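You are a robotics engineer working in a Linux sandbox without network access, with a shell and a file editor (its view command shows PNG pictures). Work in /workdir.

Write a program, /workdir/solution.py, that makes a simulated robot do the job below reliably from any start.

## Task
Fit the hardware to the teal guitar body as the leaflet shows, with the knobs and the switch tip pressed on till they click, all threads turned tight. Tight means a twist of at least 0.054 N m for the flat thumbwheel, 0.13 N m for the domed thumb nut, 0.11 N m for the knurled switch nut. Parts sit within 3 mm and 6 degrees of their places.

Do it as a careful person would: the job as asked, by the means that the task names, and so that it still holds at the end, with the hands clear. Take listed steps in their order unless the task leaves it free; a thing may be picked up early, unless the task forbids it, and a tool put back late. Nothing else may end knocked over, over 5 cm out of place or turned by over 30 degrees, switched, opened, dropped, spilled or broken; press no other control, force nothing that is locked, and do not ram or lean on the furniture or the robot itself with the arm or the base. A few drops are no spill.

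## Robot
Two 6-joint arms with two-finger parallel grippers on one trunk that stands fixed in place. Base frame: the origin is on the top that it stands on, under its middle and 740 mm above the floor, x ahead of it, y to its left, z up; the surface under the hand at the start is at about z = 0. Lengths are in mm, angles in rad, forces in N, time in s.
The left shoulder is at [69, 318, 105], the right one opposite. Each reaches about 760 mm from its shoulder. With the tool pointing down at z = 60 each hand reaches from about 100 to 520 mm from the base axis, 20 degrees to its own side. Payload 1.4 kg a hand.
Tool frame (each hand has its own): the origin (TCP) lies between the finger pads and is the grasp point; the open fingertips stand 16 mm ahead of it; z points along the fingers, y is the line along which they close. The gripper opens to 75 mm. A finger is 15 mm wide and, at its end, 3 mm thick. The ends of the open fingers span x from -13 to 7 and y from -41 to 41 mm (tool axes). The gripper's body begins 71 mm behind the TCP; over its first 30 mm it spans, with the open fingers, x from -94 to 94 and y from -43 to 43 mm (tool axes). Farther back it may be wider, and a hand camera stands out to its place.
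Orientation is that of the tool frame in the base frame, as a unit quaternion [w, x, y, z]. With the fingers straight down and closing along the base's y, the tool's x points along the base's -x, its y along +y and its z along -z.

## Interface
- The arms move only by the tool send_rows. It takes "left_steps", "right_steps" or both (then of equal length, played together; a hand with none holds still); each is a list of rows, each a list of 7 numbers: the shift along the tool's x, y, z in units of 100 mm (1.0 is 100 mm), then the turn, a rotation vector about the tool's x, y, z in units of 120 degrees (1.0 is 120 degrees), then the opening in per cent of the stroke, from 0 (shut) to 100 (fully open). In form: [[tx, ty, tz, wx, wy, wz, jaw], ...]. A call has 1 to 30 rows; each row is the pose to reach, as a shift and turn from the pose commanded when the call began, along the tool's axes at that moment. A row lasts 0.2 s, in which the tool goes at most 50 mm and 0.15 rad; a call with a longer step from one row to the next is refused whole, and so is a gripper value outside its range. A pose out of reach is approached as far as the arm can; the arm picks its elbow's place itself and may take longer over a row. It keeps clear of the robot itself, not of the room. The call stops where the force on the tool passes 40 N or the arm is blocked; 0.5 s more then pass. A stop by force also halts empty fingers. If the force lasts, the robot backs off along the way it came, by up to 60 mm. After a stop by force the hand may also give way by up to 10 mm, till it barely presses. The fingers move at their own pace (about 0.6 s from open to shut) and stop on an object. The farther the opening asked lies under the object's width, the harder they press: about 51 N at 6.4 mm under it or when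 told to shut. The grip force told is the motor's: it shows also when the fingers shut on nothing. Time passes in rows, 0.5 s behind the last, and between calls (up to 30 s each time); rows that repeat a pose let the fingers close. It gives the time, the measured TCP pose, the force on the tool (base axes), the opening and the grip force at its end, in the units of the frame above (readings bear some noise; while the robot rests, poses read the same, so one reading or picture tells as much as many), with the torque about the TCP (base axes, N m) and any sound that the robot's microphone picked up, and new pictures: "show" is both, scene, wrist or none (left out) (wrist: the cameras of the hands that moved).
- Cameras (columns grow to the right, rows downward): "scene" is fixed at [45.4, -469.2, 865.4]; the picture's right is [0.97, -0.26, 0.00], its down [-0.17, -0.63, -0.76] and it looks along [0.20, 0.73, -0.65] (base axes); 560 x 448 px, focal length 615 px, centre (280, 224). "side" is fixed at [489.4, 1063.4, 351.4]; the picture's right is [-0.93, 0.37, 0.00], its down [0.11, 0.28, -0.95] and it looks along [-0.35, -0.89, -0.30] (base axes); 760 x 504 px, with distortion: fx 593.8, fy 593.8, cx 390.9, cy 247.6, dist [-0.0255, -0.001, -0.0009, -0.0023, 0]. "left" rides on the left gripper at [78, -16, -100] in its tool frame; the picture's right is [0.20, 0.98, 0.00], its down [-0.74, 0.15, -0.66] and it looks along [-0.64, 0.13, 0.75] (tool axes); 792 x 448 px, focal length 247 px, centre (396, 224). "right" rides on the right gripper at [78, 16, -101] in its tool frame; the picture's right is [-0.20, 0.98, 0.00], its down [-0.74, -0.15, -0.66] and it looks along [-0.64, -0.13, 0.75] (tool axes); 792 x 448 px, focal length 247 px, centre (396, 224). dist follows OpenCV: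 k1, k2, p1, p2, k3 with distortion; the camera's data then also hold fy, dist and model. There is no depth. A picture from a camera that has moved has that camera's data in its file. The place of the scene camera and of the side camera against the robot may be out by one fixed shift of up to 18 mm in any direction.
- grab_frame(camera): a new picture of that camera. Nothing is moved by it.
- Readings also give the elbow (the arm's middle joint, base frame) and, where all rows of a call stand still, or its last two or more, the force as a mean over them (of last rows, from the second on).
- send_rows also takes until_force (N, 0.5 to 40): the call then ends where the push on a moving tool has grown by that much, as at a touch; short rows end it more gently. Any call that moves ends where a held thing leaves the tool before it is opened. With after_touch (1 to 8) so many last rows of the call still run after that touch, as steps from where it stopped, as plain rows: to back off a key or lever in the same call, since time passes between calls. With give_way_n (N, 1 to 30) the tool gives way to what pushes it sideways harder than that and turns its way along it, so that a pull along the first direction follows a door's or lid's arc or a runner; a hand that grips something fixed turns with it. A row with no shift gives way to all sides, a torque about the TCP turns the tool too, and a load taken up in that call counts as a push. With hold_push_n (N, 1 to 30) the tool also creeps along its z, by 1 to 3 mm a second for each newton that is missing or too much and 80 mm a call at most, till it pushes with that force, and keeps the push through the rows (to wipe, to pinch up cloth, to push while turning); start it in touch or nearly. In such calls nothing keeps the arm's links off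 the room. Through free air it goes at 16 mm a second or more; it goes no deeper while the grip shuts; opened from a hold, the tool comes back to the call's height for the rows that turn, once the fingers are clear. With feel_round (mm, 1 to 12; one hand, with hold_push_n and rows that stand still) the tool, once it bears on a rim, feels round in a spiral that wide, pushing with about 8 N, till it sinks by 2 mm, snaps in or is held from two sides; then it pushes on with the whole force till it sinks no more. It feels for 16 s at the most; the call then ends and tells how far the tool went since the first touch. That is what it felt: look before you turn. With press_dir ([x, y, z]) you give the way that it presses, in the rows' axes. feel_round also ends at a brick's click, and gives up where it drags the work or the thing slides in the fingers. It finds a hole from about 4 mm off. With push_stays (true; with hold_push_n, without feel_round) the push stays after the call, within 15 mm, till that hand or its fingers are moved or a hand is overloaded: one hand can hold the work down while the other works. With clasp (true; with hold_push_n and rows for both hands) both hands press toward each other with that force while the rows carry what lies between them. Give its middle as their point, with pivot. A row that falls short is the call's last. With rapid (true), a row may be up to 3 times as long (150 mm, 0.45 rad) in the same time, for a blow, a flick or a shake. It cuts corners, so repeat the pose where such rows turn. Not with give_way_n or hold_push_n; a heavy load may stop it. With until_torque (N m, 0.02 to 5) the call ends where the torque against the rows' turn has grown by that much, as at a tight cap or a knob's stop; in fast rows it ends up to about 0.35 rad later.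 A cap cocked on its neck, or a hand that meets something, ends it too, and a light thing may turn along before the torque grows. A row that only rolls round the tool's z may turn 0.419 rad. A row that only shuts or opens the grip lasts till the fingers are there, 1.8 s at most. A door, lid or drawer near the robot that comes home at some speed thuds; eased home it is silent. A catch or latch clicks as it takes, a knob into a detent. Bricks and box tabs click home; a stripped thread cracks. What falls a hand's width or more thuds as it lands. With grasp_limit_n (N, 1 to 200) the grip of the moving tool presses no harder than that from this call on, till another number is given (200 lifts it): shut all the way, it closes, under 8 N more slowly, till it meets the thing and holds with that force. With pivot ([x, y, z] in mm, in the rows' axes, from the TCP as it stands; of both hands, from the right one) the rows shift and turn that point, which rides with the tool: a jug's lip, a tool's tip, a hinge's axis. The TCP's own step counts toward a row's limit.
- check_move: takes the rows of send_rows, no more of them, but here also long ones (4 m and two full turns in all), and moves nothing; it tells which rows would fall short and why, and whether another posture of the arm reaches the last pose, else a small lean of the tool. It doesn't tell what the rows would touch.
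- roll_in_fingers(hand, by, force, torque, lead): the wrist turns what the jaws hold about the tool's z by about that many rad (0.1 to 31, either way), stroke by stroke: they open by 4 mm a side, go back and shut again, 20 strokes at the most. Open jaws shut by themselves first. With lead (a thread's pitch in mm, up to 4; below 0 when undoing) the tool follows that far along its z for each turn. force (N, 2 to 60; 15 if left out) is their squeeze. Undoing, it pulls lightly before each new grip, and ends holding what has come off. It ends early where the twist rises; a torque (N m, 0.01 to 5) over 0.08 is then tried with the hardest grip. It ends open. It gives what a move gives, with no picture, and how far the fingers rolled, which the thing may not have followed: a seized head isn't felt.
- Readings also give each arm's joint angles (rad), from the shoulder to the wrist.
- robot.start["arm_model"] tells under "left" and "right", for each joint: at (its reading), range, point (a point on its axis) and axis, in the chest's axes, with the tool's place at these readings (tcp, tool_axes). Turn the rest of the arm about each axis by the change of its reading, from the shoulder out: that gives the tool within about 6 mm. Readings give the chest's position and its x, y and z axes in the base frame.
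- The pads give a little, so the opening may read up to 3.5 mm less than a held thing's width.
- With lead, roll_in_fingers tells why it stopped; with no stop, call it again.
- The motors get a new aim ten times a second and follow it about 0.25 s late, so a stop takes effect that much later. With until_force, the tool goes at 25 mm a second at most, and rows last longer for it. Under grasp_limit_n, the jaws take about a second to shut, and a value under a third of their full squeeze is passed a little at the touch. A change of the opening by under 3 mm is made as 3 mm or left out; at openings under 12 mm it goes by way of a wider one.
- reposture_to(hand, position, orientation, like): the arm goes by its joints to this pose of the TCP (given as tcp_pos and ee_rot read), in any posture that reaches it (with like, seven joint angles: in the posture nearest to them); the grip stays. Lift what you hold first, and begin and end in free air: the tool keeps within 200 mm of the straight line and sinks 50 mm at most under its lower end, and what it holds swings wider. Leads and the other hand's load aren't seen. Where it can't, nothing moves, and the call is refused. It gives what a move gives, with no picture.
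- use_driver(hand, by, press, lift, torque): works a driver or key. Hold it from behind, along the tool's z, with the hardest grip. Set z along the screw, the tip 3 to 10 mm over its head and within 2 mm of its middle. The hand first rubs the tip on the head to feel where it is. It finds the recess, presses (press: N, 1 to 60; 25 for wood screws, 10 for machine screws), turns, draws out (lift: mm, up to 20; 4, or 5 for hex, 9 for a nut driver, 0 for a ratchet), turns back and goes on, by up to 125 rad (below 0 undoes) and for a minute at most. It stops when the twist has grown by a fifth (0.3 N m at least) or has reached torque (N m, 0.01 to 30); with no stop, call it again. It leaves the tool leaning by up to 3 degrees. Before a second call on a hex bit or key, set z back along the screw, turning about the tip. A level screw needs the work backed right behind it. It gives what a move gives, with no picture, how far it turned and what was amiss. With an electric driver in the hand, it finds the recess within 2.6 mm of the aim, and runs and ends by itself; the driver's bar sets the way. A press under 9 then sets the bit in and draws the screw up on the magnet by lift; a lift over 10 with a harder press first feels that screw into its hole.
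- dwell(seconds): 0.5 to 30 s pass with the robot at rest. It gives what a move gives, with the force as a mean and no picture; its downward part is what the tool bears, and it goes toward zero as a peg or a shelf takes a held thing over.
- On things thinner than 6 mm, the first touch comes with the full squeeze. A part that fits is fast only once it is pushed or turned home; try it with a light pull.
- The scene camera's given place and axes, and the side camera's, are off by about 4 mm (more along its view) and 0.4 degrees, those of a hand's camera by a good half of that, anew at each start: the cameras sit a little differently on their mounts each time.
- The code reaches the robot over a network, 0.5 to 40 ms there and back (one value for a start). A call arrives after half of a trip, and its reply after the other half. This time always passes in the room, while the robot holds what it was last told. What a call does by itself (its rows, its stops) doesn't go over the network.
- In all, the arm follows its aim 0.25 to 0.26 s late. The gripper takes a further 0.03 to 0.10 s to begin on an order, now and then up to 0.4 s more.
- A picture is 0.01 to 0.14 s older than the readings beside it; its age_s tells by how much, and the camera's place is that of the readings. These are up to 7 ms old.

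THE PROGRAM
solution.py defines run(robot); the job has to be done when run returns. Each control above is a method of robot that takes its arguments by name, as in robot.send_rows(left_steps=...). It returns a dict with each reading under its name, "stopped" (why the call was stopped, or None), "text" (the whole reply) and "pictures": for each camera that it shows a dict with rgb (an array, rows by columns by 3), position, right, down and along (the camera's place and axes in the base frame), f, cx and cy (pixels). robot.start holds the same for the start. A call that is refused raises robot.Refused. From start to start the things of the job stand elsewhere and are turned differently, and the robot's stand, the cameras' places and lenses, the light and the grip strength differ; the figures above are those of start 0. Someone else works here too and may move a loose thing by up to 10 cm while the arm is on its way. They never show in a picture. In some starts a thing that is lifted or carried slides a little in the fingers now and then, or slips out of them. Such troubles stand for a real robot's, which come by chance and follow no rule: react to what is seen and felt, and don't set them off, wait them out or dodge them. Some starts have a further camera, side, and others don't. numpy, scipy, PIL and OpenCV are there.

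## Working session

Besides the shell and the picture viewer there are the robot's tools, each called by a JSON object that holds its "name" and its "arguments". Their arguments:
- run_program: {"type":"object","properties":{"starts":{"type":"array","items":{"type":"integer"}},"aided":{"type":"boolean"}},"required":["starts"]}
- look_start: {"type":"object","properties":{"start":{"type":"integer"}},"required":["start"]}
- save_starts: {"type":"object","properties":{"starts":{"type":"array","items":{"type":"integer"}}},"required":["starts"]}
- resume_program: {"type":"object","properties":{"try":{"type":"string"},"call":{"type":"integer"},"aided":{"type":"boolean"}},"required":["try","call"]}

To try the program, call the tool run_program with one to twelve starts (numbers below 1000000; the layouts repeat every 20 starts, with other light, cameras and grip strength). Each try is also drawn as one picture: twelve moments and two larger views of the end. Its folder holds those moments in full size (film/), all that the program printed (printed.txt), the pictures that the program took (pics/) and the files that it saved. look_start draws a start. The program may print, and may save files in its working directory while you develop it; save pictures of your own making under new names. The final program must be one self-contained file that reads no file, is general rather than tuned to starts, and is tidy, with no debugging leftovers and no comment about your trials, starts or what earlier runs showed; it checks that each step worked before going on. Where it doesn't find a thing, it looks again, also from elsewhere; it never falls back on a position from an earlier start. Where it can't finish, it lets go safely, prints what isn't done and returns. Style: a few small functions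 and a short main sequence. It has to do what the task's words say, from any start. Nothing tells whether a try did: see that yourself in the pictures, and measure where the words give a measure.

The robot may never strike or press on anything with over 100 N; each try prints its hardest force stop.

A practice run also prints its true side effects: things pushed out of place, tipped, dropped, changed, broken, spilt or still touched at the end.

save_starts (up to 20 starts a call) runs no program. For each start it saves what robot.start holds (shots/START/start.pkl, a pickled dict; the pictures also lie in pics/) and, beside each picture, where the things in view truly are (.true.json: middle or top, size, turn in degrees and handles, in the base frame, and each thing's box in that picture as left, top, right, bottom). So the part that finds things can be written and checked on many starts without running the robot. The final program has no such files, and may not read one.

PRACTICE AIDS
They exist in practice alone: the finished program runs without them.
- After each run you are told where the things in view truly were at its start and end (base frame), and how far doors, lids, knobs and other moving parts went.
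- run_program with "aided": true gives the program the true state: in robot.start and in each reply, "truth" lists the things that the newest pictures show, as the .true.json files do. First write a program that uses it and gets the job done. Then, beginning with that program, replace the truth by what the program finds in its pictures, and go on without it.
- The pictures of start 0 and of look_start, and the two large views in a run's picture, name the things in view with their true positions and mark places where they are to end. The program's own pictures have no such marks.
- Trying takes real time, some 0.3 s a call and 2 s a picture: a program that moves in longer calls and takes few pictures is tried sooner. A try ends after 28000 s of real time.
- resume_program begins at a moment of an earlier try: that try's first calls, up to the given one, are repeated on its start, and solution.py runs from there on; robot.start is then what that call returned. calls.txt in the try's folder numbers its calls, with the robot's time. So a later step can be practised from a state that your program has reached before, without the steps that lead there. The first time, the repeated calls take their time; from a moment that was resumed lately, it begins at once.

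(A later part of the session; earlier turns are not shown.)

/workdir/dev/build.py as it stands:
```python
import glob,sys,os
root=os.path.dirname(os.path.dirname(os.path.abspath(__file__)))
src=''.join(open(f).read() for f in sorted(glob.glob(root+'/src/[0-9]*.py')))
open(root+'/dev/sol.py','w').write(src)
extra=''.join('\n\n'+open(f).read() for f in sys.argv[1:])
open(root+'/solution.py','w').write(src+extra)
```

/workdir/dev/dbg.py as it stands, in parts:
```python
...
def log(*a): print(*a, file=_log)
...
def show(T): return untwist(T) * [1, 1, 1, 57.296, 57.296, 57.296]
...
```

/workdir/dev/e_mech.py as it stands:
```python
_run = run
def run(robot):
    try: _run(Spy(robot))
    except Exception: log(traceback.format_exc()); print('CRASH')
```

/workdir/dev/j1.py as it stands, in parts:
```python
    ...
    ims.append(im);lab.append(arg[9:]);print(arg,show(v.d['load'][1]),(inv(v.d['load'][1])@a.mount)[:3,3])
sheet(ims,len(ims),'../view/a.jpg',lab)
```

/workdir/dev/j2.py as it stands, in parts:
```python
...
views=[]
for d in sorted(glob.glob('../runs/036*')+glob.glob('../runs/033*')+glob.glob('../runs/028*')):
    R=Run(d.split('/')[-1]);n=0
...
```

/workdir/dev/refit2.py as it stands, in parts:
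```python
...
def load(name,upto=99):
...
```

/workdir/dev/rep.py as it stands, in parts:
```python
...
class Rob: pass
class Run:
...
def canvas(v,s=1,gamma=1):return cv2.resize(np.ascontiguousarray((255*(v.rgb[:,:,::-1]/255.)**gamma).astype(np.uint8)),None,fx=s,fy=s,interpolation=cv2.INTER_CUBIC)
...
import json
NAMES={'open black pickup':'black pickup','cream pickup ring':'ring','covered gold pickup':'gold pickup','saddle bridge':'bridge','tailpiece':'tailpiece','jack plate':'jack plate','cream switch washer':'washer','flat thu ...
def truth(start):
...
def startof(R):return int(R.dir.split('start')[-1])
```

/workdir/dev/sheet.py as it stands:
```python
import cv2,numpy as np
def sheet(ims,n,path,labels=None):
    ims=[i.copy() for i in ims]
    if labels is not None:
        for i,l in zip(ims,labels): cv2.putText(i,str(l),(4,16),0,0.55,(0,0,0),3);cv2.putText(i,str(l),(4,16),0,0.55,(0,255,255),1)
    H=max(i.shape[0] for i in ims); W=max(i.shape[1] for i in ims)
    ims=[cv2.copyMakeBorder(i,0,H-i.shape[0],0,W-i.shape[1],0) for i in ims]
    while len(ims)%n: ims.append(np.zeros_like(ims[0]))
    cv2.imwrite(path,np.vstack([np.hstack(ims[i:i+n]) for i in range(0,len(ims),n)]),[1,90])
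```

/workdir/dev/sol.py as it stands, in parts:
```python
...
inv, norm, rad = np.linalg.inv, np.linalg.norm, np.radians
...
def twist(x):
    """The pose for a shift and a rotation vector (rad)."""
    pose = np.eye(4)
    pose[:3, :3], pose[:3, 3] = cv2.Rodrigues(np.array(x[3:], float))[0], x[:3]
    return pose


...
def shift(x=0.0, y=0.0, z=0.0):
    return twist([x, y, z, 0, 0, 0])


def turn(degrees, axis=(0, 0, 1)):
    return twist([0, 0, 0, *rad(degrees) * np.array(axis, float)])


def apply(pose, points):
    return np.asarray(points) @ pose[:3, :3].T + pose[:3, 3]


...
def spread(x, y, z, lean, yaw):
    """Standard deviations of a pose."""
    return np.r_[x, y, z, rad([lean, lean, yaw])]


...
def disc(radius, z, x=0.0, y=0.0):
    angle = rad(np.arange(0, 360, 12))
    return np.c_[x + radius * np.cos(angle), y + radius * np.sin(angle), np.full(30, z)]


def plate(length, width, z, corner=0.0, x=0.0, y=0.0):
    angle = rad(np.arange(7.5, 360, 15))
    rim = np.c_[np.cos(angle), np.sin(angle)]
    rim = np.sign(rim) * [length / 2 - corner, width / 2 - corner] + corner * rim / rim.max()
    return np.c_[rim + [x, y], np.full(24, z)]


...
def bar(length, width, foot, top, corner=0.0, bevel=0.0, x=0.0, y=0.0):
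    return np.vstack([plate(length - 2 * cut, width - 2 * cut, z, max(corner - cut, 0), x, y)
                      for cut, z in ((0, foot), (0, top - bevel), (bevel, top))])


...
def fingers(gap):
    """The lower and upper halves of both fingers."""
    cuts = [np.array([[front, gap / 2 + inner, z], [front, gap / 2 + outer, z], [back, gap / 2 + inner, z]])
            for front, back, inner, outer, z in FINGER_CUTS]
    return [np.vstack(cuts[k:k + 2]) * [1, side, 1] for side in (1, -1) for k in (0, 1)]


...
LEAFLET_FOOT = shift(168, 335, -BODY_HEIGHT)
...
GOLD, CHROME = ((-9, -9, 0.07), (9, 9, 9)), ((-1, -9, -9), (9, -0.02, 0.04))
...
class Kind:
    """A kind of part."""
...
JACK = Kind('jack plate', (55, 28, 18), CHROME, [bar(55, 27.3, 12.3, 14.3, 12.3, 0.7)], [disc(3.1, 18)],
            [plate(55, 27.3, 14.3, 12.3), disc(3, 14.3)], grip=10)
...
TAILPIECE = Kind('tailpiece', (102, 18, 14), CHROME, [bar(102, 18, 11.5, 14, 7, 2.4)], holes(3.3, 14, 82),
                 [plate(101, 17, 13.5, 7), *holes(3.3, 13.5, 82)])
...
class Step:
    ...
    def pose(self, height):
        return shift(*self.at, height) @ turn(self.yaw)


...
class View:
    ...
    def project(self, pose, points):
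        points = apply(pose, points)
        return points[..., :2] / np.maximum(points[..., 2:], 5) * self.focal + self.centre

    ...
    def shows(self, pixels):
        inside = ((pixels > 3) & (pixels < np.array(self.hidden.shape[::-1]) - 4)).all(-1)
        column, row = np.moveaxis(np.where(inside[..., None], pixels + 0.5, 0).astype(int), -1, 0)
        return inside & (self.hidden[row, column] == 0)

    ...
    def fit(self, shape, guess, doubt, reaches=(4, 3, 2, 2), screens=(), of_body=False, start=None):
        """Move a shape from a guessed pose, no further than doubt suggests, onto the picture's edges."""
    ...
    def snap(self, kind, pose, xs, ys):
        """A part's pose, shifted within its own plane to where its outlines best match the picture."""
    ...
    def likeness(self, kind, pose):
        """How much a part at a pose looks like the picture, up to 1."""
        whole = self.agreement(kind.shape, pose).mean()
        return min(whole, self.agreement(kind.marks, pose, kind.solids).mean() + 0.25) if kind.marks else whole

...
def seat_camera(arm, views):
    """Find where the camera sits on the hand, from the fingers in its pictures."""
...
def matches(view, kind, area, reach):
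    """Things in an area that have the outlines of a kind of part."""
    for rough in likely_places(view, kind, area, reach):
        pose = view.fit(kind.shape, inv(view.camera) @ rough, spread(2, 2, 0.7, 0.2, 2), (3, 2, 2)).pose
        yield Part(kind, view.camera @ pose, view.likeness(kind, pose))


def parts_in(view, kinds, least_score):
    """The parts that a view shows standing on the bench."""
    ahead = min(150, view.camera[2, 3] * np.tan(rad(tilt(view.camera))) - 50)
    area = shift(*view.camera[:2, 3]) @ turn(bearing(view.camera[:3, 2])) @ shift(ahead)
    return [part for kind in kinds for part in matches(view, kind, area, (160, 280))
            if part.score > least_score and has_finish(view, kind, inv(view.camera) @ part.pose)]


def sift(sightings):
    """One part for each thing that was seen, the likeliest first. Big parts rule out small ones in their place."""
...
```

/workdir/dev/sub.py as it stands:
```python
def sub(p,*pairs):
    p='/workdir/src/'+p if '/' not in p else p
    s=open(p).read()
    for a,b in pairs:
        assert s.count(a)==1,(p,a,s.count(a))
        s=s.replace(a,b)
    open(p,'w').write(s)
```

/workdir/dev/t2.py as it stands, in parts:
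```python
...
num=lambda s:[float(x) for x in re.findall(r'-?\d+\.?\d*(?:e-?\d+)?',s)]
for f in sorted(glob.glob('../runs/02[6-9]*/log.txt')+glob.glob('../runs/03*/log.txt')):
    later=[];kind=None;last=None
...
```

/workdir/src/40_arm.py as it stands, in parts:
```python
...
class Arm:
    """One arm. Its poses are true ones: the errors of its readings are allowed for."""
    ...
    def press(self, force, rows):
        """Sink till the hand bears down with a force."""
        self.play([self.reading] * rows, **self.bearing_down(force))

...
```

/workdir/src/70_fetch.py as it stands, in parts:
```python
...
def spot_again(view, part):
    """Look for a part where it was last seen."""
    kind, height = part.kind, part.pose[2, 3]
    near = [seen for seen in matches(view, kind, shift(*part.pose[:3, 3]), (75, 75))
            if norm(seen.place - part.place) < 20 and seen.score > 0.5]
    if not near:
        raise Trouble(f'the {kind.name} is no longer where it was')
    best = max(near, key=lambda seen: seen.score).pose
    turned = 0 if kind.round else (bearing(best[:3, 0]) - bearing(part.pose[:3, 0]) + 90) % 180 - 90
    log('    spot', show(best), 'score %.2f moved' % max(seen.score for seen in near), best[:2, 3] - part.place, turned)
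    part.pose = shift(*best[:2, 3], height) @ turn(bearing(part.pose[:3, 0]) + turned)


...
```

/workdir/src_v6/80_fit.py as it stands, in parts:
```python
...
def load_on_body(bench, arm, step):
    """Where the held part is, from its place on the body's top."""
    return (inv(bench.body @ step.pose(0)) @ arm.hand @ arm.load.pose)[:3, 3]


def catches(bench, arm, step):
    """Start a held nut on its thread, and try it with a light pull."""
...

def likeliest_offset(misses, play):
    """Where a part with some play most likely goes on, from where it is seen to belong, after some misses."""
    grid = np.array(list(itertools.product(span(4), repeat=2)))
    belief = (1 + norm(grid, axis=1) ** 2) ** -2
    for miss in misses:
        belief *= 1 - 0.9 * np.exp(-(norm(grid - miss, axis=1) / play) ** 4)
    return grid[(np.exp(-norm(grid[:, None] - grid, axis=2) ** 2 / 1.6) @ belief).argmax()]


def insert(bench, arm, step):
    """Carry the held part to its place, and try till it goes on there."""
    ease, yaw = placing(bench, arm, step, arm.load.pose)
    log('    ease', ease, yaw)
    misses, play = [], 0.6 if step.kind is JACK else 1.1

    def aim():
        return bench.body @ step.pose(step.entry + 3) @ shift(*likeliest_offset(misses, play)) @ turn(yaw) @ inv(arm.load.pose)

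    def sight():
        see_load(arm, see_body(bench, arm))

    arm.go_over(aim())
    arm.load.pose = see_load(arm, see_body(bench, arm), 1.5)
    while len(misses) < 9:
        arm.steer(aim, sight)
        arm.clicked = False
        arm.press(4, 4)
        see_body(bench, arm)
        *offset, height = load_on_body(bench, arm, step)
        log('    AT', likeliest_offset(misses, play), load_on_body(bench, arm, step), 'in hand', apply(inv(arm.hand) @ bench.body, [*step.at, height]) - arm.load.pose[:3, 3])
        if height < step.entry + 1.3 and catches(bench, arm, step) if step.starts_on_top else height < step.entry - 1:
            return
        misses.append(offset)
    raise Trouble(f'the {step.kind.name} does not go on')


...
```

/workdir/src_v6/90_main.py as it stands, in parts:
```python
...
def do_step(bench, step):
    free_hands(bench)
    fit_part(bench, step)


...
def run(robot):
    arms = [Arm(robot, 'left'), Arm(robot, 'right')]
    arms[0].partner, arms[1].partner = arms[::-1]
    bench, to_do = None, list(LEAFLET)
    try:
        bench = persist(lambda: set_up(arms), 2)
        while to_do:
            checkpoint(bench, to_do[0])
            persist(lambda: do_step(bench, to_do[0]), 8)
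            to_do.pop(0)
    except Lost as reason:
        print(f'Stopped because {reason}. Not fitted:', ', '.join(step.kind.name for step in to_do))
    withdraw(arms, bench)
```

View /workdir/view/a.jpg

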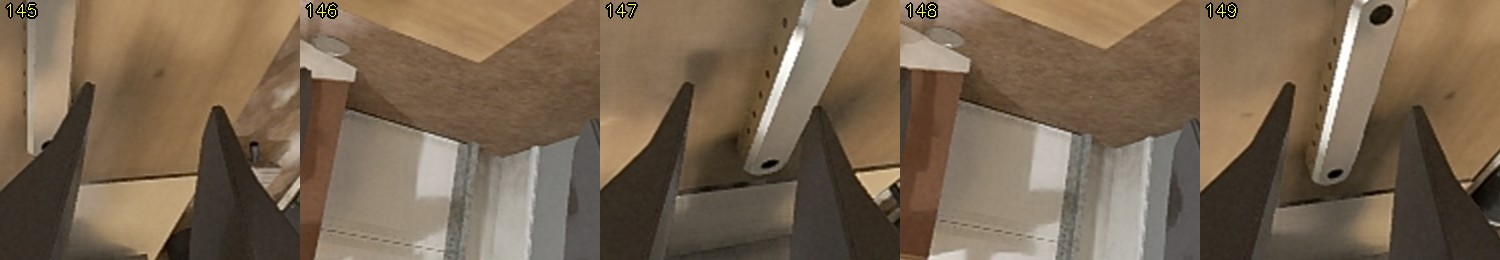

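```bash
cd /workdir; cp -r src src_v7; cd dev; cat sub.py; python3 - <<'E'
from sub import sub
sub('50_body',('''    mounts = []
    for view in views:''','''    mounts, guess, doubt = [], inv(arm.mount), spread(3, 3, 3, 0.01, 0.01)
    for view in views:'''),('''        fit = view.fit(fingers(view.gap), inv(arm.mount), spread(3, 3, 3, 0.01, 0.01), (8, 6, 4, 3, 2, 2))
        mounts.append(inv(fit.pose)[:3, 3])
''','''        fits = [view.fit(fingers(view.gap), guess, doubt, (8, 6, 4, 3, 2, 2), start=guess @ shift(x, y))
                for x in span(3, 3) for y in span(6, 3)]
        mounts.append(inv(max(fits, key=lambda fit: fit.edges).pose)[:3, 3])
'''))
sub('20_shapes',("[bar(55, 27.3, 12.3, 14.3, 12.3, 0.7)], [disc(3.1, 18)],","[bar(55, 27.5, 12, 14.5, 12.3, 0.6)], [disc(3, 18), plate(54, 26.5, 14.5, 11.8)],"))
sub('70_fetch',("view.likeness(load.kind, fit.pose) < 0.5 or","view.likeness(load.kind, fit.pose) < 0.3 or"))
E
python3 build.py dbg.py e_mech.py
cat > j3.py <<'E'
from rep import *
import glob
OLD=Kind('jack plate', (55, 28, 18), CHROME, [bar(55, 27.3, 12.3, 14.3, 12.3, 0.7)], [disc(3.1, 18)],JACK.face)
for d in sorted(glob.glob('../runs/036*')+glob.glob('../runs/033*')+glob.glob('../runs/028*')):
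    R=Run(d.split('/')[-1]);res={OLD:[],JACK:[]};last=None
    for k in range(R.ncal+1,min(R.n,75)):
        v=R.view(k)
        if v.d['load'] and v.d['load'][0]=='jack plate' and v.d['hand'][2,3]>25 and v.gap<30:
            if last is None: last=v.d['load'][1]
            if abs(v.d['load'][1][2,3]-last[2,3])>.02: break
            for kind in res:
                rough=v.snap(kind,inv(v.arm.mount)@last,span(4),[0]);f=v.fit(kind.shape,rough,spread(1,.25,.01,.01,.4),(3,2,2))
                res[kind].append([*(v.arm.mount@f.pose)[:2,3],v.likeness(kind,f.pose)])
    if last is not None: print(d[-8:],len(res[OLD]),*['  mean %s sd %s ptp %.2f'%(np.mean(r,0),np.std(r,0)[:2],np.ptp(r,0)[0]) for r in res.values()])
E
python3 j3.py
cat > s1.py <<'E'
from rep import *
R=Run('036_start113')
for k,P in ((145,shift(621.83,448.41,2)@turn(96.3)),(147,shift(629.37,449.89,2)@turn(96.66))):
    v=R.view(k);kind=TAILPIECE
    print([(show(p.pose),round(p.score,2)) for p in matches(v,kind,shift(*P[:3,3]),(75,75))])
    rough=v.snap(kind,inv(v.camera)@P,span(10,1),span(10,1));f=v.fit(kind.shape,rough,spread(2,2,.7,.2,2),(3,2,2));print(show(v.camera@f.pose),v.likeness(kind,f.pose))
E
python3 s1.py
```

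```text
def sub(p,*pairs):
    p='/workdir/src/'+p if '/' not in p else p
    s=open(p).read()
    for a,b in pairs:
        assert s.count(a)==1,(p,a,s.count(a))
        s=s.replace(a,b)
    open(p,'w').write(s)
_start63 1   mean [-0.09 -0.09  0.89] sd [0. 0.] ptp 0.00   mean [-0.09 -0.09  0.89] sd [0. 0.] ptp 0.00
_start67 1   mean [ 0.71 -0.05  0.85] sd [0. 0.] ptp 0.00   mean [ 0.71 -0.05  0.85] sd [0. 0.] ptp 0.00
_start74 1   mean [-0.55  0.25  0.89] sd [0. 0.] ptp 0.00   mean [-0.55  0.25  0.89] sd [0. 0.] ptp 0.00
_start75 3   mean [-5.67 -0.09  0.89] sd [0.59 0.23] ptp 1.30   mean [-5.67 -0.09  0.89] sd [0.59 0.23] ptp 1.30
_start83 8   mean [ 0.19 -0.07  0.92] sd [0.52 0.04] ptp 1.11   mean [ 0.19 -0.07  0.92] sd [0.52 0.04] ptp 1.11
_start93 8   mean [-4.33 -0.05  0.95] sd [0.24 0.04] ptp 0.70   mean [-4.33 -0.05  0.95] sd [0.24 0.04] ptp 0.70
_start94 20   mean [-4.51  0.16  0.92] sd [0.04 0.07] ptp 0.18   mean [-4.51  0.16  0.92] sd [0.04 0.07] ptp 0.18
_start95 8   mean [-2.88  0.05  0.92] sd [0.43 0.03] ptp 1.21   mean [-2.88  0.05  0.92] sd [0.43 0.03] ptp 1.21
start113 3   mean [-1.34 -0.02  0.91] sd [0.51 0.08] ptp 1.10   mean [-1.34 -0.02  0.91] sd [0.51 0.08] ptp 1.10
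start115 29   mean [-4.23  0.01  0.95] sd [0.24 0.03] ptp 1.00   mean [-4.23  0.01  0.95] sd [0.24 0.03] ptp 1.00
_start81 20   mean [-1.01  0.14  0.93] sd [0.25 0.06] ptp 1.02   mean [-1.01  0.14  0.93] sd [0.25 0.06] ptp 1.02
_start82 23   mean [0.77 0.15 0.92] sd [0.07 0.05] ptp 0.29   mean [0.77 0.15 0.92] sd [0.07 0.05] ptp 0.29
_start84 8   mean [-6.15  0.2   0.92] sd [0.05 0.08] ptp 0.16   mean [-6.15  0.2   0.92] sd [0.05 0.08] ptp 0.16
_start99 11   mean [-4.33 -0.1   0.94] sd [0.11 0.14] ptp 0.40   mean [-4.33 -0.1   0.94] sd [0.11 0.14] ptp 0.40
[(array([601.24, 453.41,   1.84,  -0.01,   0.01,  97.47]), np.float64(0.69)), (array([595.65, 482.  ,   1.7 ,   0.01,   0.01, 100.53]), np.float64(0.32))]
[616.2  447.73   1.97   0.01  -0.    96.71] 0.3487454781353608
[(array([652.51, 434.72,   2.38,   0.01,  -0.02,  96.21]), np.float64(0.42)), (array([653.92, 423.  ,   2.14,   0.02,  -0.02,  95.92]), np.float64(0.52)), (array([647.77, 476.95,   2.44,  -0.03,  -0.  ,  96.44]), np.float64(0.33)), (array([649.29, 467.58,   2.21,  -0.03,   0.03,  95.66]), np.float64(0.31)), (array([640.19, 438.75,   2.14,  -0.02,   0.02,  80.44]), np.float64(0.42))]
[629.5  441.08   1.9    0.01   0.01  96.19] 0.36723407218393245Traceback (most recent call last):
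  File "<stdin>", line 2, in <module>
  File "/workdir/dev/sub.py", line 3, in sub
    s=open(p).read()
      ~~~~^^^
FileNotFoundError: [Errno 2] No such file or directory: '/workdir/src/50_body'
```

```bash
cd /workdir/dev; python3 - <<'E'
from sub import sub
sub('50_body.py',('''    mounts = []
    for view in views:''','''    mounts, guess, doubt = [], inv(arm.mount), spread(3, 3, 3, 0.01, 0.01)
    for view in views:'''),('''        fit = view.fit(fingers(view.gap), inv(arm.mount), spread(3, 3, 3, 0.01, 0.01), (8, 6, 4, 3, 2, 2))
        mounts.append(inv(fit.pose)[:3, 3])
''','''        fits = [view.fit(fingers(view.gap), guess, doubt, (8, 6, 4, 3, 2, 2), start=guess @ shift(x, y))
                for x in span(3, 3) for y in span(6, 3)]
        mounts.append(inv(max(fits, key=lambda fit: fit.edges).pose)[:3, 3])
'''))
sub('20_shapes.py',("[bar(55, 27.3, 12.3, 14.3, 12.3, 0.7)], [disc(3.1, 18)],","[bar(55, 27.5, 12, 14.5, 12.3, 0.6)], [disc(3, 18), plate(54, 26.5, 14.5, 11.8)],"))
sub('70_fetch.py',("view.likeness(load.kind, fit.pose) < 0.5 or","view.likeness(load.kind, fit.pose) < 0.3 or"),
("norm(seen.place - part.place) < 20 and","norm(seen.place - part.place) < max(20, kind.size[0] / 3) and"))
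E
python3 build.py dbg.py e_mech.py; python3 j3.py
```

```text
_start63 1   mean [-0.09 -0.09  0.89] sd [0. 0.] ptp 0.00   mean [0.07 0.03 0.86] sd [0. 0.] ptp 0.00
_start67 1   mean [ 0.71 -0.05  0.85] sd [0. 0.] ptp 0.00   mean [0.83 0.05 0.85] sd [0. 0.] ptp 0.00
_start74 1   mean [-0.55  0.25  0.89] sd [0. 0.] ptp 0.00   mean [-0.5   0.36  0.91] sd [0. 0.] ptp 0.00
_start75 3   mean [-5.67 -0.09  0.89] sd [0.59 0.23] ptp 1.30   mean [-6.2  -0.14  0.92] sd [0.02 0.17] ptp 0.04
_start83 8   mean [ 0.19 -0.07  0.92] sd [0.52 0.04] ptp 1.11   mean [-0.2   0.01  0.93] sd [0.05 0.04] ptp 0.14
_start93 8   mean [-4.33 -0.05  0.95] sd [0.24 0.04] ptp 0.70   mean [-4.41  0.06  0.94] sd [0.04 0.04] ptp 0.13
_start94 20   mean [-4.51  0.16  0.92] sd [0.04 0.07] ptp 0.18   mean [-4.27  0.22  0.93] sd [0.04 0.08] ptp 0.16
_start95 8   mean [-2.88  0.05  0.92] sd [0.43 0.03] ptp 1.21   mean [-3.32  0.1   0.94] sd [0.11 0.02] ptp 0.36
start113 3   mean [-1.34 -0.02  0.91] sd [0.51 0.08] ptp 1.10   mean [-1.76  0.11  0.93] sd [0.08 0.05] ptp 0.18
start115 29   mean [-4.23  0.01  0.95] sd [0.24 0.03] ptp 1.00   mean [-4.27  0.09  0.94] sd [0.08 0.03] ptp 0.30
_start81 20   mean [-1.01  0.14  0.93] sd [0.25 0.06] ptp 1.02   mean [-1.    0.24  0.92] sd [0.1  0.05] ptp 0.41
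_start82 23   mean [0.77 0.15 0.92] sd [0.07 0.05] ptp 0.29   mean [0.95 0.18 0.92] sd [0.04 0.05] ptp 0.18
_start84 8   mean [-6.15  0.2   0.92] sd [0.05 0.08] ptp 0.16   mean [-5.83  0.18  0.92] sd [0.03 0.13] ptp 0.09
_start99 11   mean [-4.33 -0.1   0.94] sd [0.11 0.14] ptp 0.40   mean [-4.19 -0.04  0.93] sd [0.04 0.08] ptp 0.18
```

```bash
cd /workdir/dev; python3 - <<'E'
from sub import sub
sub('80_fit.py',('''def likeliest_offset(''','''def goes_on(bench, arm, step):
    """Whether a part that has been set down on its place has found its peg or cavity."""
    depth = step.entry - load_on_body(bench, arm, step)[2]
    if step.starts_on_top:
        return depth > -1.3 and catches(bench, arm, step)
    if step.clicks or not 1 < depth < 3.5:
        return depth > 1
    arm.press(5, 4)
    return step.entry - load_on_body(bench, arm, step)[2] > 3.5


def likeliest_offset('''),
('''        *offset, height = load_on_body(bench, arm, step)
        log('    AT', likeliest_offset(misses, play), load_on_body(bench, arm, step), 'in hand', apply(inv(arm.hand) @ bench.body, [*step.at, height]) - arm.load.pose[:3, 3])
        if height < step.entry + 1.3 and catches(bench, arm, step) if step.starts_on_top else height < step.entry - 1:
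            return
''','''        offset = load_on_body(bench, arm, step)[:2]
        log('    AT', likeliest_offset(misses, play), load_on_body(bench, arm, step))
        if goes_on(bench, arm, step):
            return
'''),("0.6 if step.kind is JACK","0.45 if step.kind is JACK"),("while len(misses) < 9:","while len(misses) < 12:"))
sub('90_main.py',("do_step(bench, to_do[0]), 8)","do_step(bench, to_do[0]), 12)"))
E
python3 build.py dbg.py e_mech.py
cat > j4.py <<'E'
from rep import *
import glob
OLD=Kind('jack plate', (55, 28, 18), CHROME, [bar(55, 27.3, 12.3, 14.3, 12.3, 0.7)], [disc(3.1, 18)],JACK.face)
for d in sorted(glob.glob('../runs/036*')+glob.glob('../runs/033*')):
    R=Run(d.split('/')[-1]);res={OLD:[],JACK:[]}
    for k in range(R.ncal+1,R.ncal+18):
        v=R.view(k)
        for kind in res: res[kind]+=parts_in(v,[kind],.62)
    print(d[-8:],*[[(*p.place.round().tolist(),round(float(p.score),2)) for p in sift(r)]+[len(r)] for r in res.values()])
E
python3 j4.py; python3 - <<'E'
from rep import *
for name in ('036_start84','036_start113','033_start94'):
    R=Run(name);r=Rob();r.start=pickle.load(open(R.dir+'/start.pkl','rb'))
    for side in('left','right'):
        a=Arm(r,side);vs=[v for v in map(R.view,range(1,R.ncal+1)) if v.arm.side==side][-6:];t=time.process_time();seat_camera(a,vs);print(name,side,a.mount[:3,3],R.arms[side].mount[:3,3],time.process_time()-t)
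E
```

```text
_start83 [(389.0, 478.0, 0.91), 6] [(386.0, 478.0, 0.9), (528.0, 464.0, 0.65), 7]
_start93 [(398.0, 509.0, 0.91), 6] [(400.0, 511.0, 0.87), 6]
_start94 [(420.0, 321.0, 0.95), (129.0, -32.0, 0.84), 7] [(420.0, 320.0, 0.97), (129.0, -32.0, 0.83), (149.0, 402.0, 0.64), 9]
_start95 [(367.0, 623.0, 0.88), (198.0, 441.0, 0.71), 7] [(369.0, 626.0, 0.89), (211.0, 454.0, 0.7), (476.0, 574.0, 0.66), (-20.0, -22.0, 0.63), (278.0, 446.0, 0.62), 12]
start113 [(397.0, 507.0, 0.92), 4] [(401.0, 510.0, 0.89), (380.0, 320.0, 0.75), (-16.0, 4.0, 0.74), (48.0, 643.0, 0.66), (620.0, 469.0, 0.64), 9]
start115 [(369.0, 624.0, 0.9), (199.0, 456.0, 0.71), 6] [(372.0, 628.0, 0.87), (197.0, 444.0, 0.69), (427.0, 401.0, 0.64), 9]
_start81 [(360.0, 440.0, 0.9), (110.0, 525.0, 0.62), 6] [(359.0, 438.0, 0.85), (110.0, 525.0, 0.7), (115.0, 146.0, 0.65), 7]
_start82 [(362.0, 325.0, 0.95), 7] [(362.0, 325.0, 0.93), (468.0, 308.0, 0.68), (483.0, 264.0, 0.65), (340.0, 114.0, 0.66), (281.0, 383.0, 0.66), (157.0, 675.0, 0.66), 14]
_start84 [(399.0, 424.0, 0.92), 5] [(400.0, 425.0, 0.87), (-20.0, 2.0, 0.7), (165.0, 534.0, 0.69), (191.0, 640.0, 0.67), (525.0, 377.0, 0.64), 9]
_start99 [(390.0, 602.0, 0.92), 4] [(393.0, 602.0, 0.91), (195.0, 429.0, 0.67), 5]
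036_start84 left [-75.99 -12.78 114.71] [-77.68 -13.94 117.43] 1.933912079
036_start84 right [-78.9   13.46 114.92] [-78.9   13.46 114.92] 1.5064293270000002
036_start113 left [-76.62 -15.09 112.58] [-76.61 -15.09 112.57] 2.3916577419999996
036_start113 right [-80.92  16.92 117.25] [-80.92  16.92 117.25] 2.3442839609999995
033_start94 left [-79.41 -12.66 117.54] [-79.41 -12.66 117.54] 2.3468828530000003
033_start94 right [-82.52  14.57 120.54] [-82.52  14.57 120.54] 2.3593344189999996
```

```bash
cd /workdir/dev; python3 - <<'E'
from sub import sub
sub('20_shapes.py',("""[bar(55, 27.5, 12, 14.5, 12.3, 0.6)], [disc(3, 18), plate(54, 26.5, 14.5, 11.8)],
            [plate""","""[bar(55, 27.5, 12, 14.5, 12.3, 0.6), plate(54, 26.5, 14.5, 11.8)],
            [disc(3, 18)], [plate"""))
E
python3 build.py dbg.py e_mech.py; python3 j4.py
```

```text
_start83 [(389.0, 478.0, 0.91), 6] [(386.0, 478.0, 0.9), 6]
_start93 [(398.0, 509.0, 0.91), 6] [(400.0, 511.0, 0.87), 6]
_start94 [(420.0, 321.0, 0.95), (129.0, -32.0, 0.84), 7] [(420.0, 320.0, 0.97), (129.0, -32.0, 0.83), 7]
_start95 [(367.0, 623.0, 0.88), (198.0, 441.0, 0.71), 7] [(369.0, 626.0, 0.89), (476.0, 574.0, 0.62), 7]
start113 [(397.0, 507.0, 0.92), 4] [(401.0, 510.0, 0.89), 4]
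start115 [(369.0, 624.0, 0.9), (199.0, 456.0, 0.71), 6] [(372.0, 628.0, 0.87), (197.0, 444.0, 0.69), 5]
_start81 [(360.0, 440.0, 0.9), (110.0, 525.0, 0.62), 6] [(359.0, 438.0, 0.85), 5]
_start82 [(362.0, 325.0, 0.95), 7] [(362.0, 325.0, 0.93), 7]
_start84 [(399.0, 424.0, 0.92), 5] [(400.0, 425.0, 0.87), 5]
_start99 [(390.0, 602.0, 0.92), 4] [(393.0, 602.0, 0.91), 4]
```

```bash
cd /workdir/dev; ls ../shots | head -30 | tr '\n' ' '; ls ../shots/1/pics; python3 - <<'E'
import json,glob
f=sorted(glob.glob('../shots/1/pics/*scene.true.json'))[0]
d=json.load(open(f));print(d.keys());[print(t) for t in d['things'][:20]]
E
ls ../view | head -80
```

```text
0 1 10 11 12 13 14 15 16 17 18 19 2 3 4 5 6 7 8 9 000_left.json
000_left.png
000_left.true.json
000_right.json
000_right.png
000_right.true.json
000_scene.json
000_scene.png
000_scene.true.json
000_side.json
000_side.png
000_side.true.json
dict_keys(['time_s', 'things'])
{'name': 'open black pickup', 'centre': [122.0, 154.0, 13.0], 'size': [38.0, 70.0, 26.0], 'yaw': -6.0, 'tilt': 0, 'foot_top_z': [0.0, 26.0], 'box': [290, 213, 323, 243]}
{'name': 'cream pickup ring', 'centre': [328.0, 217.0, 4.0], 'size': [48.0, 90.0, 8.0], 'yaw': 0.0, 'tilt': 0, 'foot_top_z': [0.0, 8.0], 'box': [233, 280, 282, 311]}
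{'name': 'covered gold pickup', 'centre': [240.0, 247.0, 13.0], 'size': [38.0, 70.0, 26.0], 'yaw': 18.0, 'tilt': 0, 'foot_top_z': [0.0, 26.0], 'box': [281, 259, 320, 289]}
{'name': 'cream pickup ring', 'centre': [448.0, 229.0, 4.0], 'size': [48.0, 90.0, 8.0], 'yaw': -16.0, 'tilt': 0, 'foot_top_z': [0.0, 8.0], 'box': [191, 307, 236, 351]}
{'name': 'saddle bridge', 'centre': [413.0, 403.0, 7.0], 'size': [14.0, 90.0, 13.0], 'yaw': 0.0, 'tilt': 0, 'foot_top_z': [0.0, 13.0], 'box': [276, 354, 318, 389]}
{'name': 'tailpiece', 'centre': [463.0, 357.0, 7.0], 'size': [18.0, 102.0, 14.0], 'yaw': 4.0, 'tilt': 0, 'foot_top_z': [0.0, 14.0], 'box': [232, 352, 280, 391]}
{'name': 'jack plate', 'centre': [372.0, 429.0, 9.0], 'size': [55.0, 28.0, 18.0], 'yaw': -78.0, 'tilt': 0, 'foot_top_z': [0.0, 18.0], 'box': [308, 352, 340, 375]}
{'name': 'cream switch washer', 'centre': [313.0, 318.0, 2.0], 'size': [34.0, 34.0, 4.0], 'yaw': -82.0, 'tilt': 0, 'foot_top_z': [0.0, 4.0], 'box': [291, 308, 310, 323]}
{'name': 'flat thumbwheel', 'centre': [155.0, 419.0, 3.0], 'size': [21.0, 21.0, 6.0], 'yaw': -91.0, 'tilt': 0, 'foot_top_z': [0.0, 6.0], 'box': [391, 294, 402, 304]}
{'name': 'domed thumb nut', 'centre': [129.0, 373.0, 7.0], 'size': [18.0, 18.0, 13.0], 'yaw': -78.0, 'tilt': 0, 'foot_top_z': [0.0, 13.0], 'box': [380, 275, 390, 285]}
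{'name': 'flat thumbwheel', 'centre': [143.0, 242.0, 3.0], 'size': [21.0, 21.0, 6.0], 'yaw': -115.0, 'tilt': 0, 'foot_top_z': [0.0, 6.0], 'box': [325, 249, 335, 258]}
{'name': 'domed thumb nut', 'centre': [169.0, 370.0, 7.0], 'size': [18.0, 18.0, 13.0], 'yaw': -89.0, 'tilt': 0, 'foot_top_z': [0.0, 13.0], 'box': [367, 284, 376, 294]}
{'name': 'black knob', 'centre': [278.0, 366.0, 8.0], 'size': [24.0, 24.0, 16.0], 'yaw': -89.0, 'tilt': 0, 'foot_top_z': [0.0, 16.0], 'box': [326, 309, 339, 324]}
{'name': 'black knob', 'centre': [416.0, 329.0, 8.0], 'size': [24.0, 24.0, 16.0], 'yaw': -91.0, 'tilt': 0, 'foot_top_z': [0.0, 16.0], 'box': [257, 339, 271, 355]}
{'name': 'orange knob', 'centre': [163.0, 310.0, 8.0], 'size': [24.0, 24.0, 16.0], 'yaw': -84.0, 'tilt': 0, 'foot_top_z': [0.0, 16.0], 'box': [343, 265, 356, 279]}
{'name': 'orange knob', 'centre': [251.0, 318.0, 8.0], 'size': [24.0, 24.0, 16.0], 'yaw': -100.0, 'tilt': 0, 'foot_top_z': [0.0, 16.0], 'box': [316, 289, 329, 303]}
a.jpg
b.jpg
l011.jpg
l013.jpg
l015.jpg
l017.jpg
l020.jpg
m_left_0.jpg
m_left_1.jpg
m_left_2.jpg
m_left_3.jpg
m_right_0.jpg
m_right_1.jpg
m_right_2.jpg
m_right_3.jpg
m_scene_0.jpg
m_scene_1.jpg
m_scene_2.jpg
m_side_0.jpg
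m_side_1.jpg
m_side_2.jpg
m_side_3.jpg
mosaic.png
```

```bash
cd /workdir/dev; cat > lf.py <<'E'
from rep import *
import glob
best={}
for d in sorted(glob.glob('../runs/0[123]*')):
    try:
        R=Run(d.split('/')[-1]);L=R.body@LEAFLET_FOOT
    except Exception: continue
    s=startof(R)%20
    u,w=span(220,.7)-210,span(150,.7)[::-1]+150
    grid=np.stack(np.broadcast_arrays(w[:,None]*.5,-u[None]-420,w[:,None]*.866),-1)
    for k in range(1,min(R.n,40)):
        try:v=R.view(k)
        except Exception: continue
        px=v.project(inv(v.camera)@L,grid[::10,::10]);ok=v.shows(px)&(apply(inv(v.camera)@L,grid[::10,::10])[...,2]>20)
        sc=ok.mean()
        if sc>best.get(s,(0,))[0]: best[s]=(sc,d,k,v,L)
ims=[];lab=[]
for s,(sc,d,k,v,L) in sorted(best.items()):
    print(s,round(sc,2),d,k)
    px=v.project(inv(v.camera)@L,grid).astype(np.float32);ims.append(cv2.resize(cv2.remap(np.ascontiguousarray(v.rgb[:,:,::-1]),px,None,cv2.INTER_CUBIC),None,fx=.75,fy=.75));lab.append(str(s))
sheet(ims,4,'../view/a.jpg',lab)
E
timeout 500 python3 lf.py
```

```text
0 0.45 ../runs/021_start0 35
1 0.48 ../runs/012_start21 18
2 0.41 ../runs/036_start82 7
3 0.46 ../runs/011_start3 11
4 0.46 ../runs/012_start24 18
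5 0.46 ../runs/012_start25 17
6 0.52 ../runs/027_start66 36
7 0.5 ../runs/012_start27 8
8 0.42 ../runs/012_start28 17
9 0.46 ../runs/012_start29 8
10 0.43 ../runs/012_start30 17
13 0.42 ../runs/026_start53 6
14 0.41 ../runs/033_start94 8
15 0.46 ../runs/029_start75 6
19 0.57 ../runs/036_start99 6
```

View /workdir/view/a.jpg

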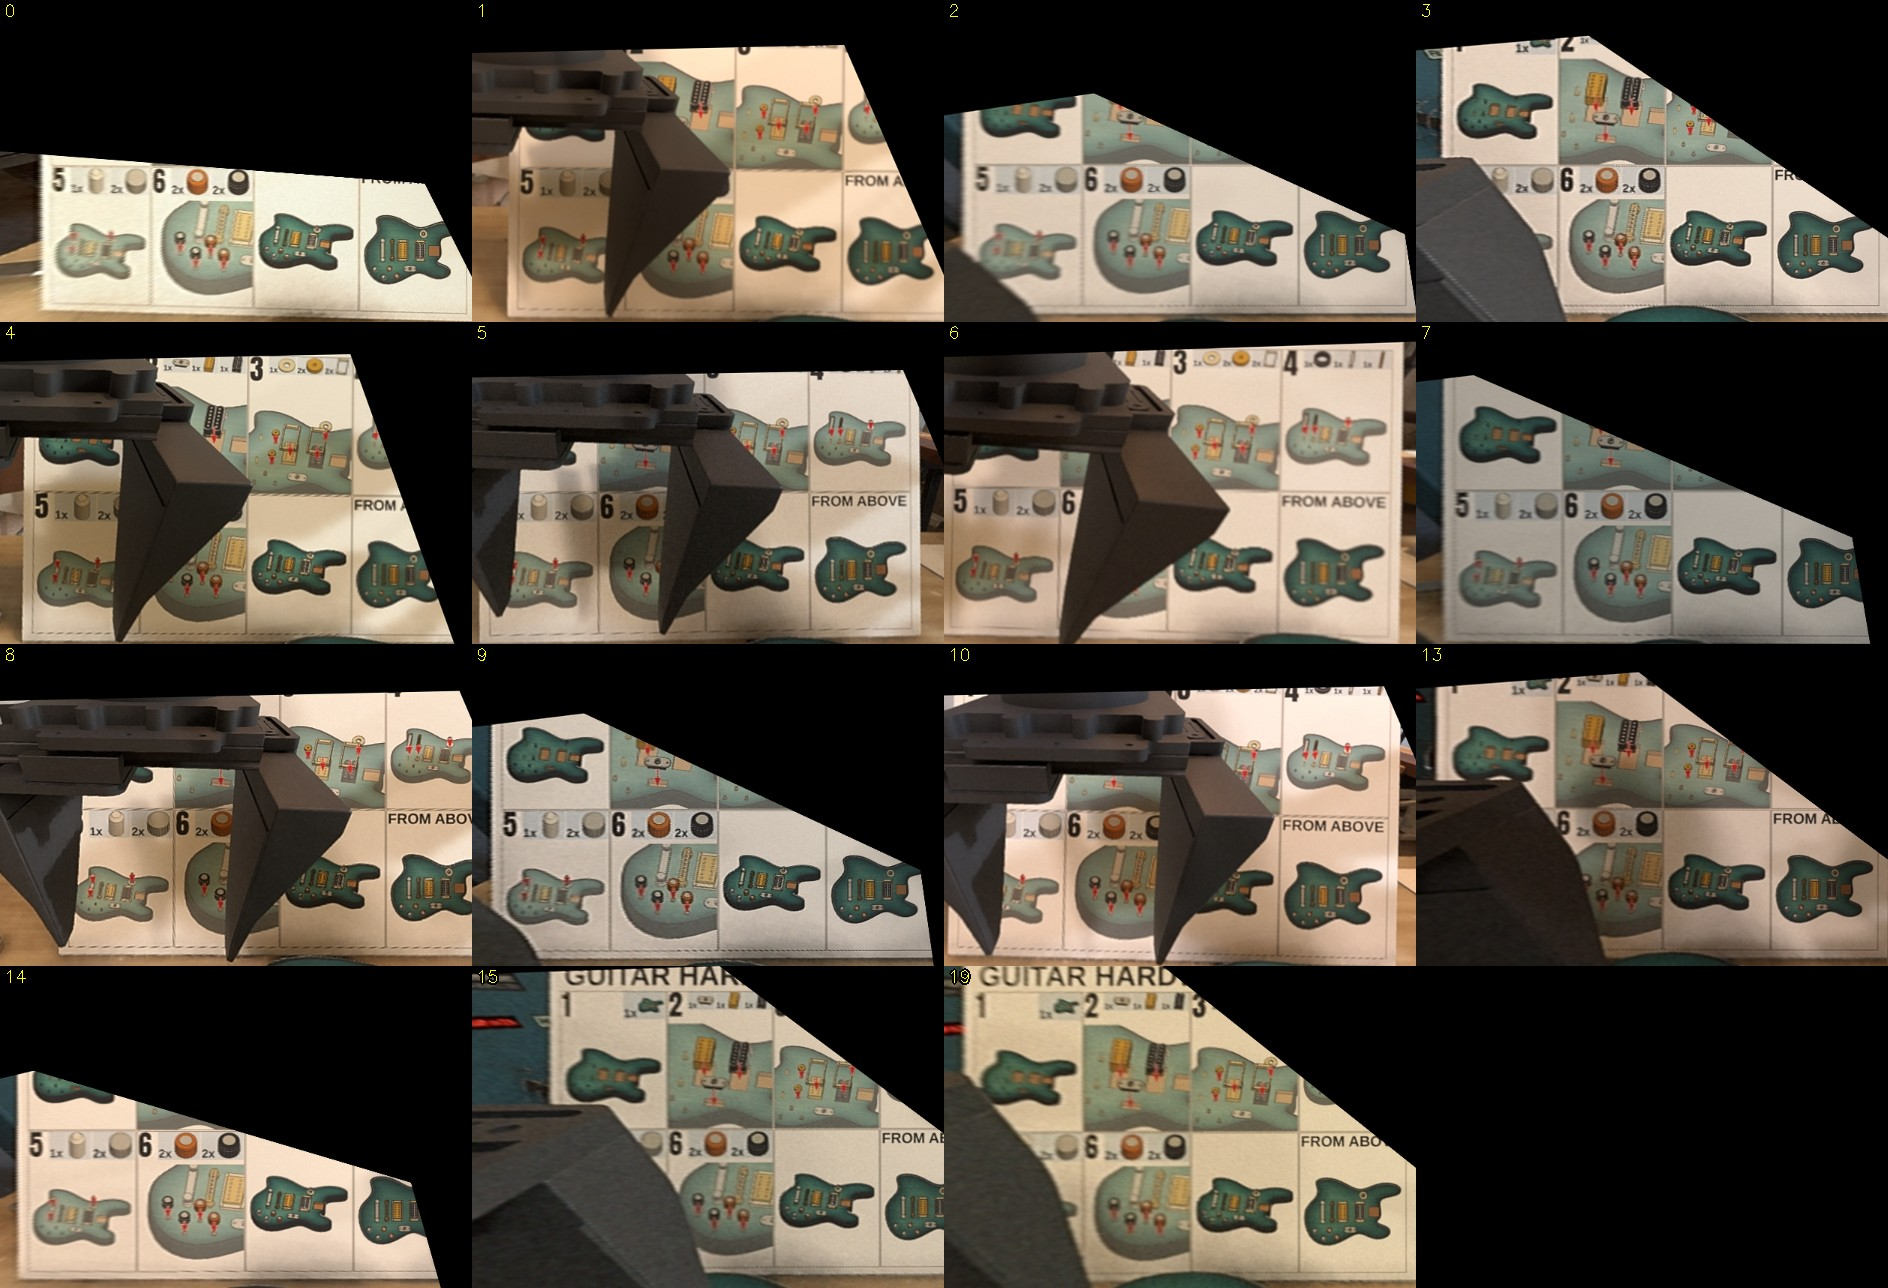

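```bash
cd /workdir/dev; cat > sy.py <<'E'
from rep import *
import glob
ims=[];lab=[]
for name in ('bridge','tailpiece'):
  for d in ('036_start113','036_start115','036_start81','036_start82','036_start99','033_start83','033_start94'):
    R=Run(d)
    for k in range(100,R.n):
        dd=pickle.load(open(f'{R.dir}/v{k:03d}.pkl','rb'))
        if dd['load'] and dd['load'][0]==name and dd['hand'][2,3]>90:
            v=R.view(k);P=dd['load'][1];P=P if P[0,0]>0 else P@turn(180)
            grid=np.stack(np.broadcast_arrays(span(56,.2)[:,None],span(20,.2)[None],0),-1)
            px=v.project(inv(v.arm.mount)@P@shift(z=12),grid).astype(np.float32)
            ims.append(cv2.remap(np.ascontiguousarray((255*(v.rgb[:,:,::-1]/255.)**.7).astype(np.uint8)),px,None,cv2.INTER_CUBIC));lab.append(d[9:]+dd['side'][0]);break
sheet(ims,7,'../view/a.jpg',lab)
E
python3 sy.py
```

```text
(no output)
```

View /workdir/view/a.jpg

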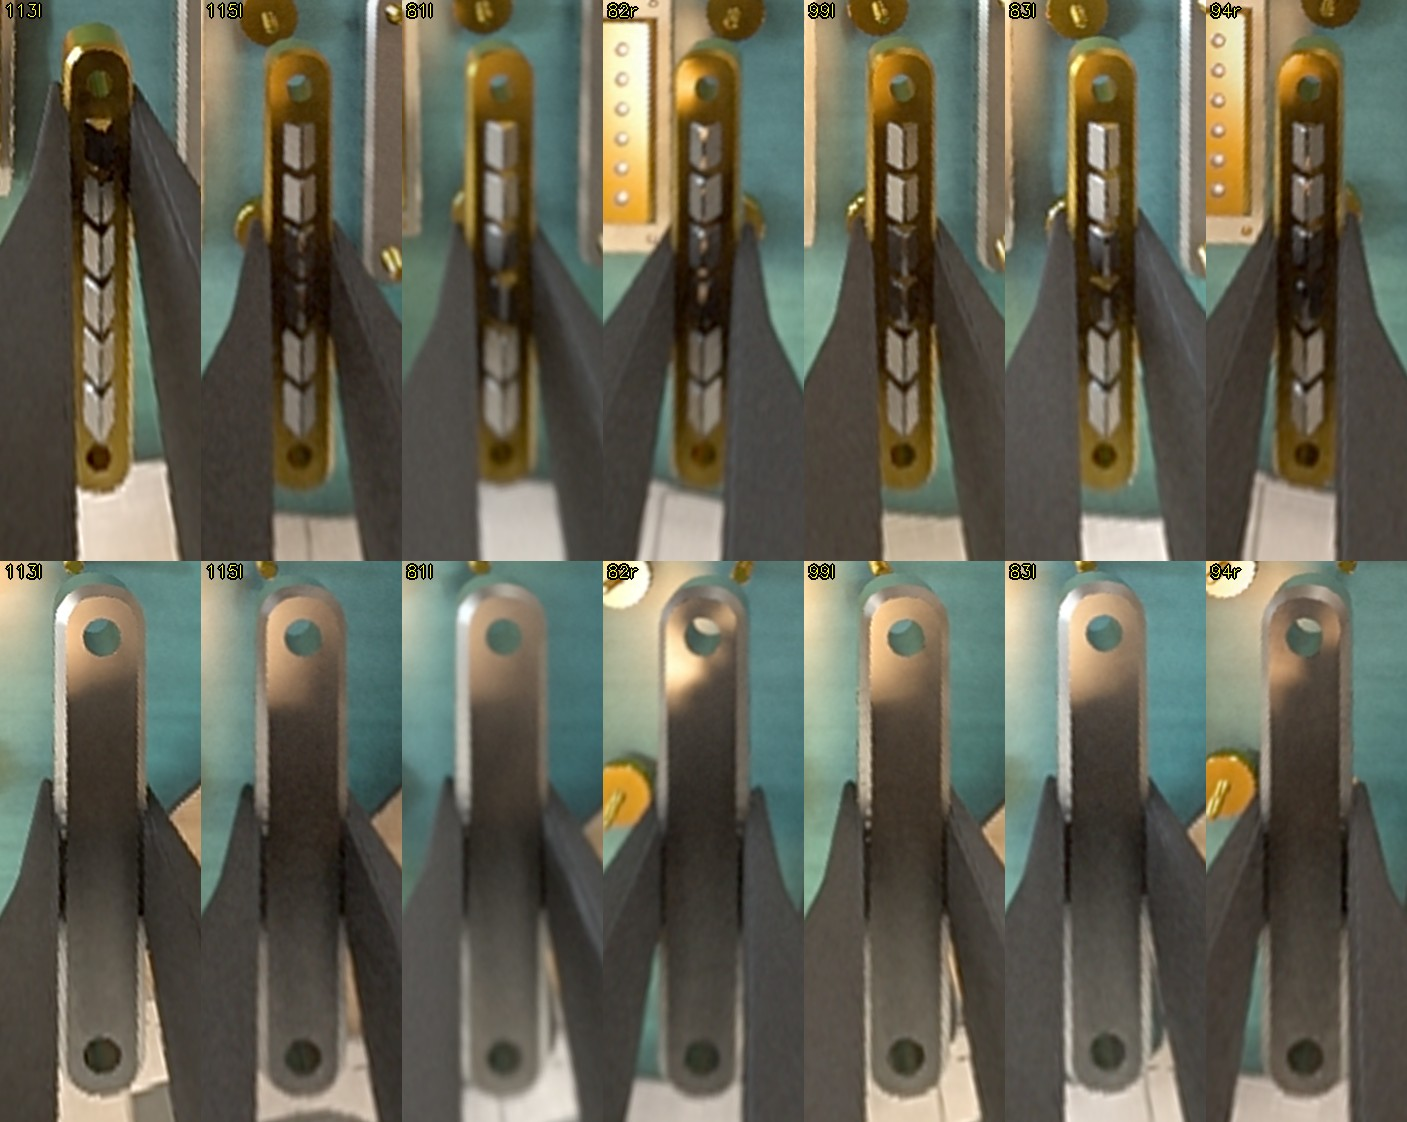

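```bash
cd /workdir/dev; cat > sy2.py <<'E'
from rep import *
ims=[];lab=[]
for d in ('036_start82','033_start94','036_start113'):
    R=Run(d);txt=open(R.dir+'/log.txt').read();i=txt.index('10 bridge');c={}
    for m in re.finditer(r'\[view (\d+)\]\n\s+body \[(.*?)\]',txt[i:]):
        k=int(m[1]);dd=pickle.load(open(f'{R.dir}/v{k:03d}.pkl','rb'));B=twist(np.array(m[2].split(),float)/[1,1,1,57.296,57.296,57.296])
        cam=(inv(B@shift(0,88,7))@dd['hand']@dd['mount'])[:3,3];c[k]=(cam[1]/norm(cam),B)
    ks=sorted(c,key=lambda k:c[k][0])
    for k in ks[:2]+ks[-2:]:
        v=R.view(k);u=v.project(inv(v.camera)@c[k][1],[0,70,7])*3
        ims.append(cv2.getRectSubPix(canvas(v,3,.7),(460,330),tuple(map(float,u))));lab.append('%s %d %.2f'%(d[9:],k,c[k][0]))
sheet(ims,4,'../view/a.jpg',lab)
E
python3 sy2.py
```

```text
(no output)
```

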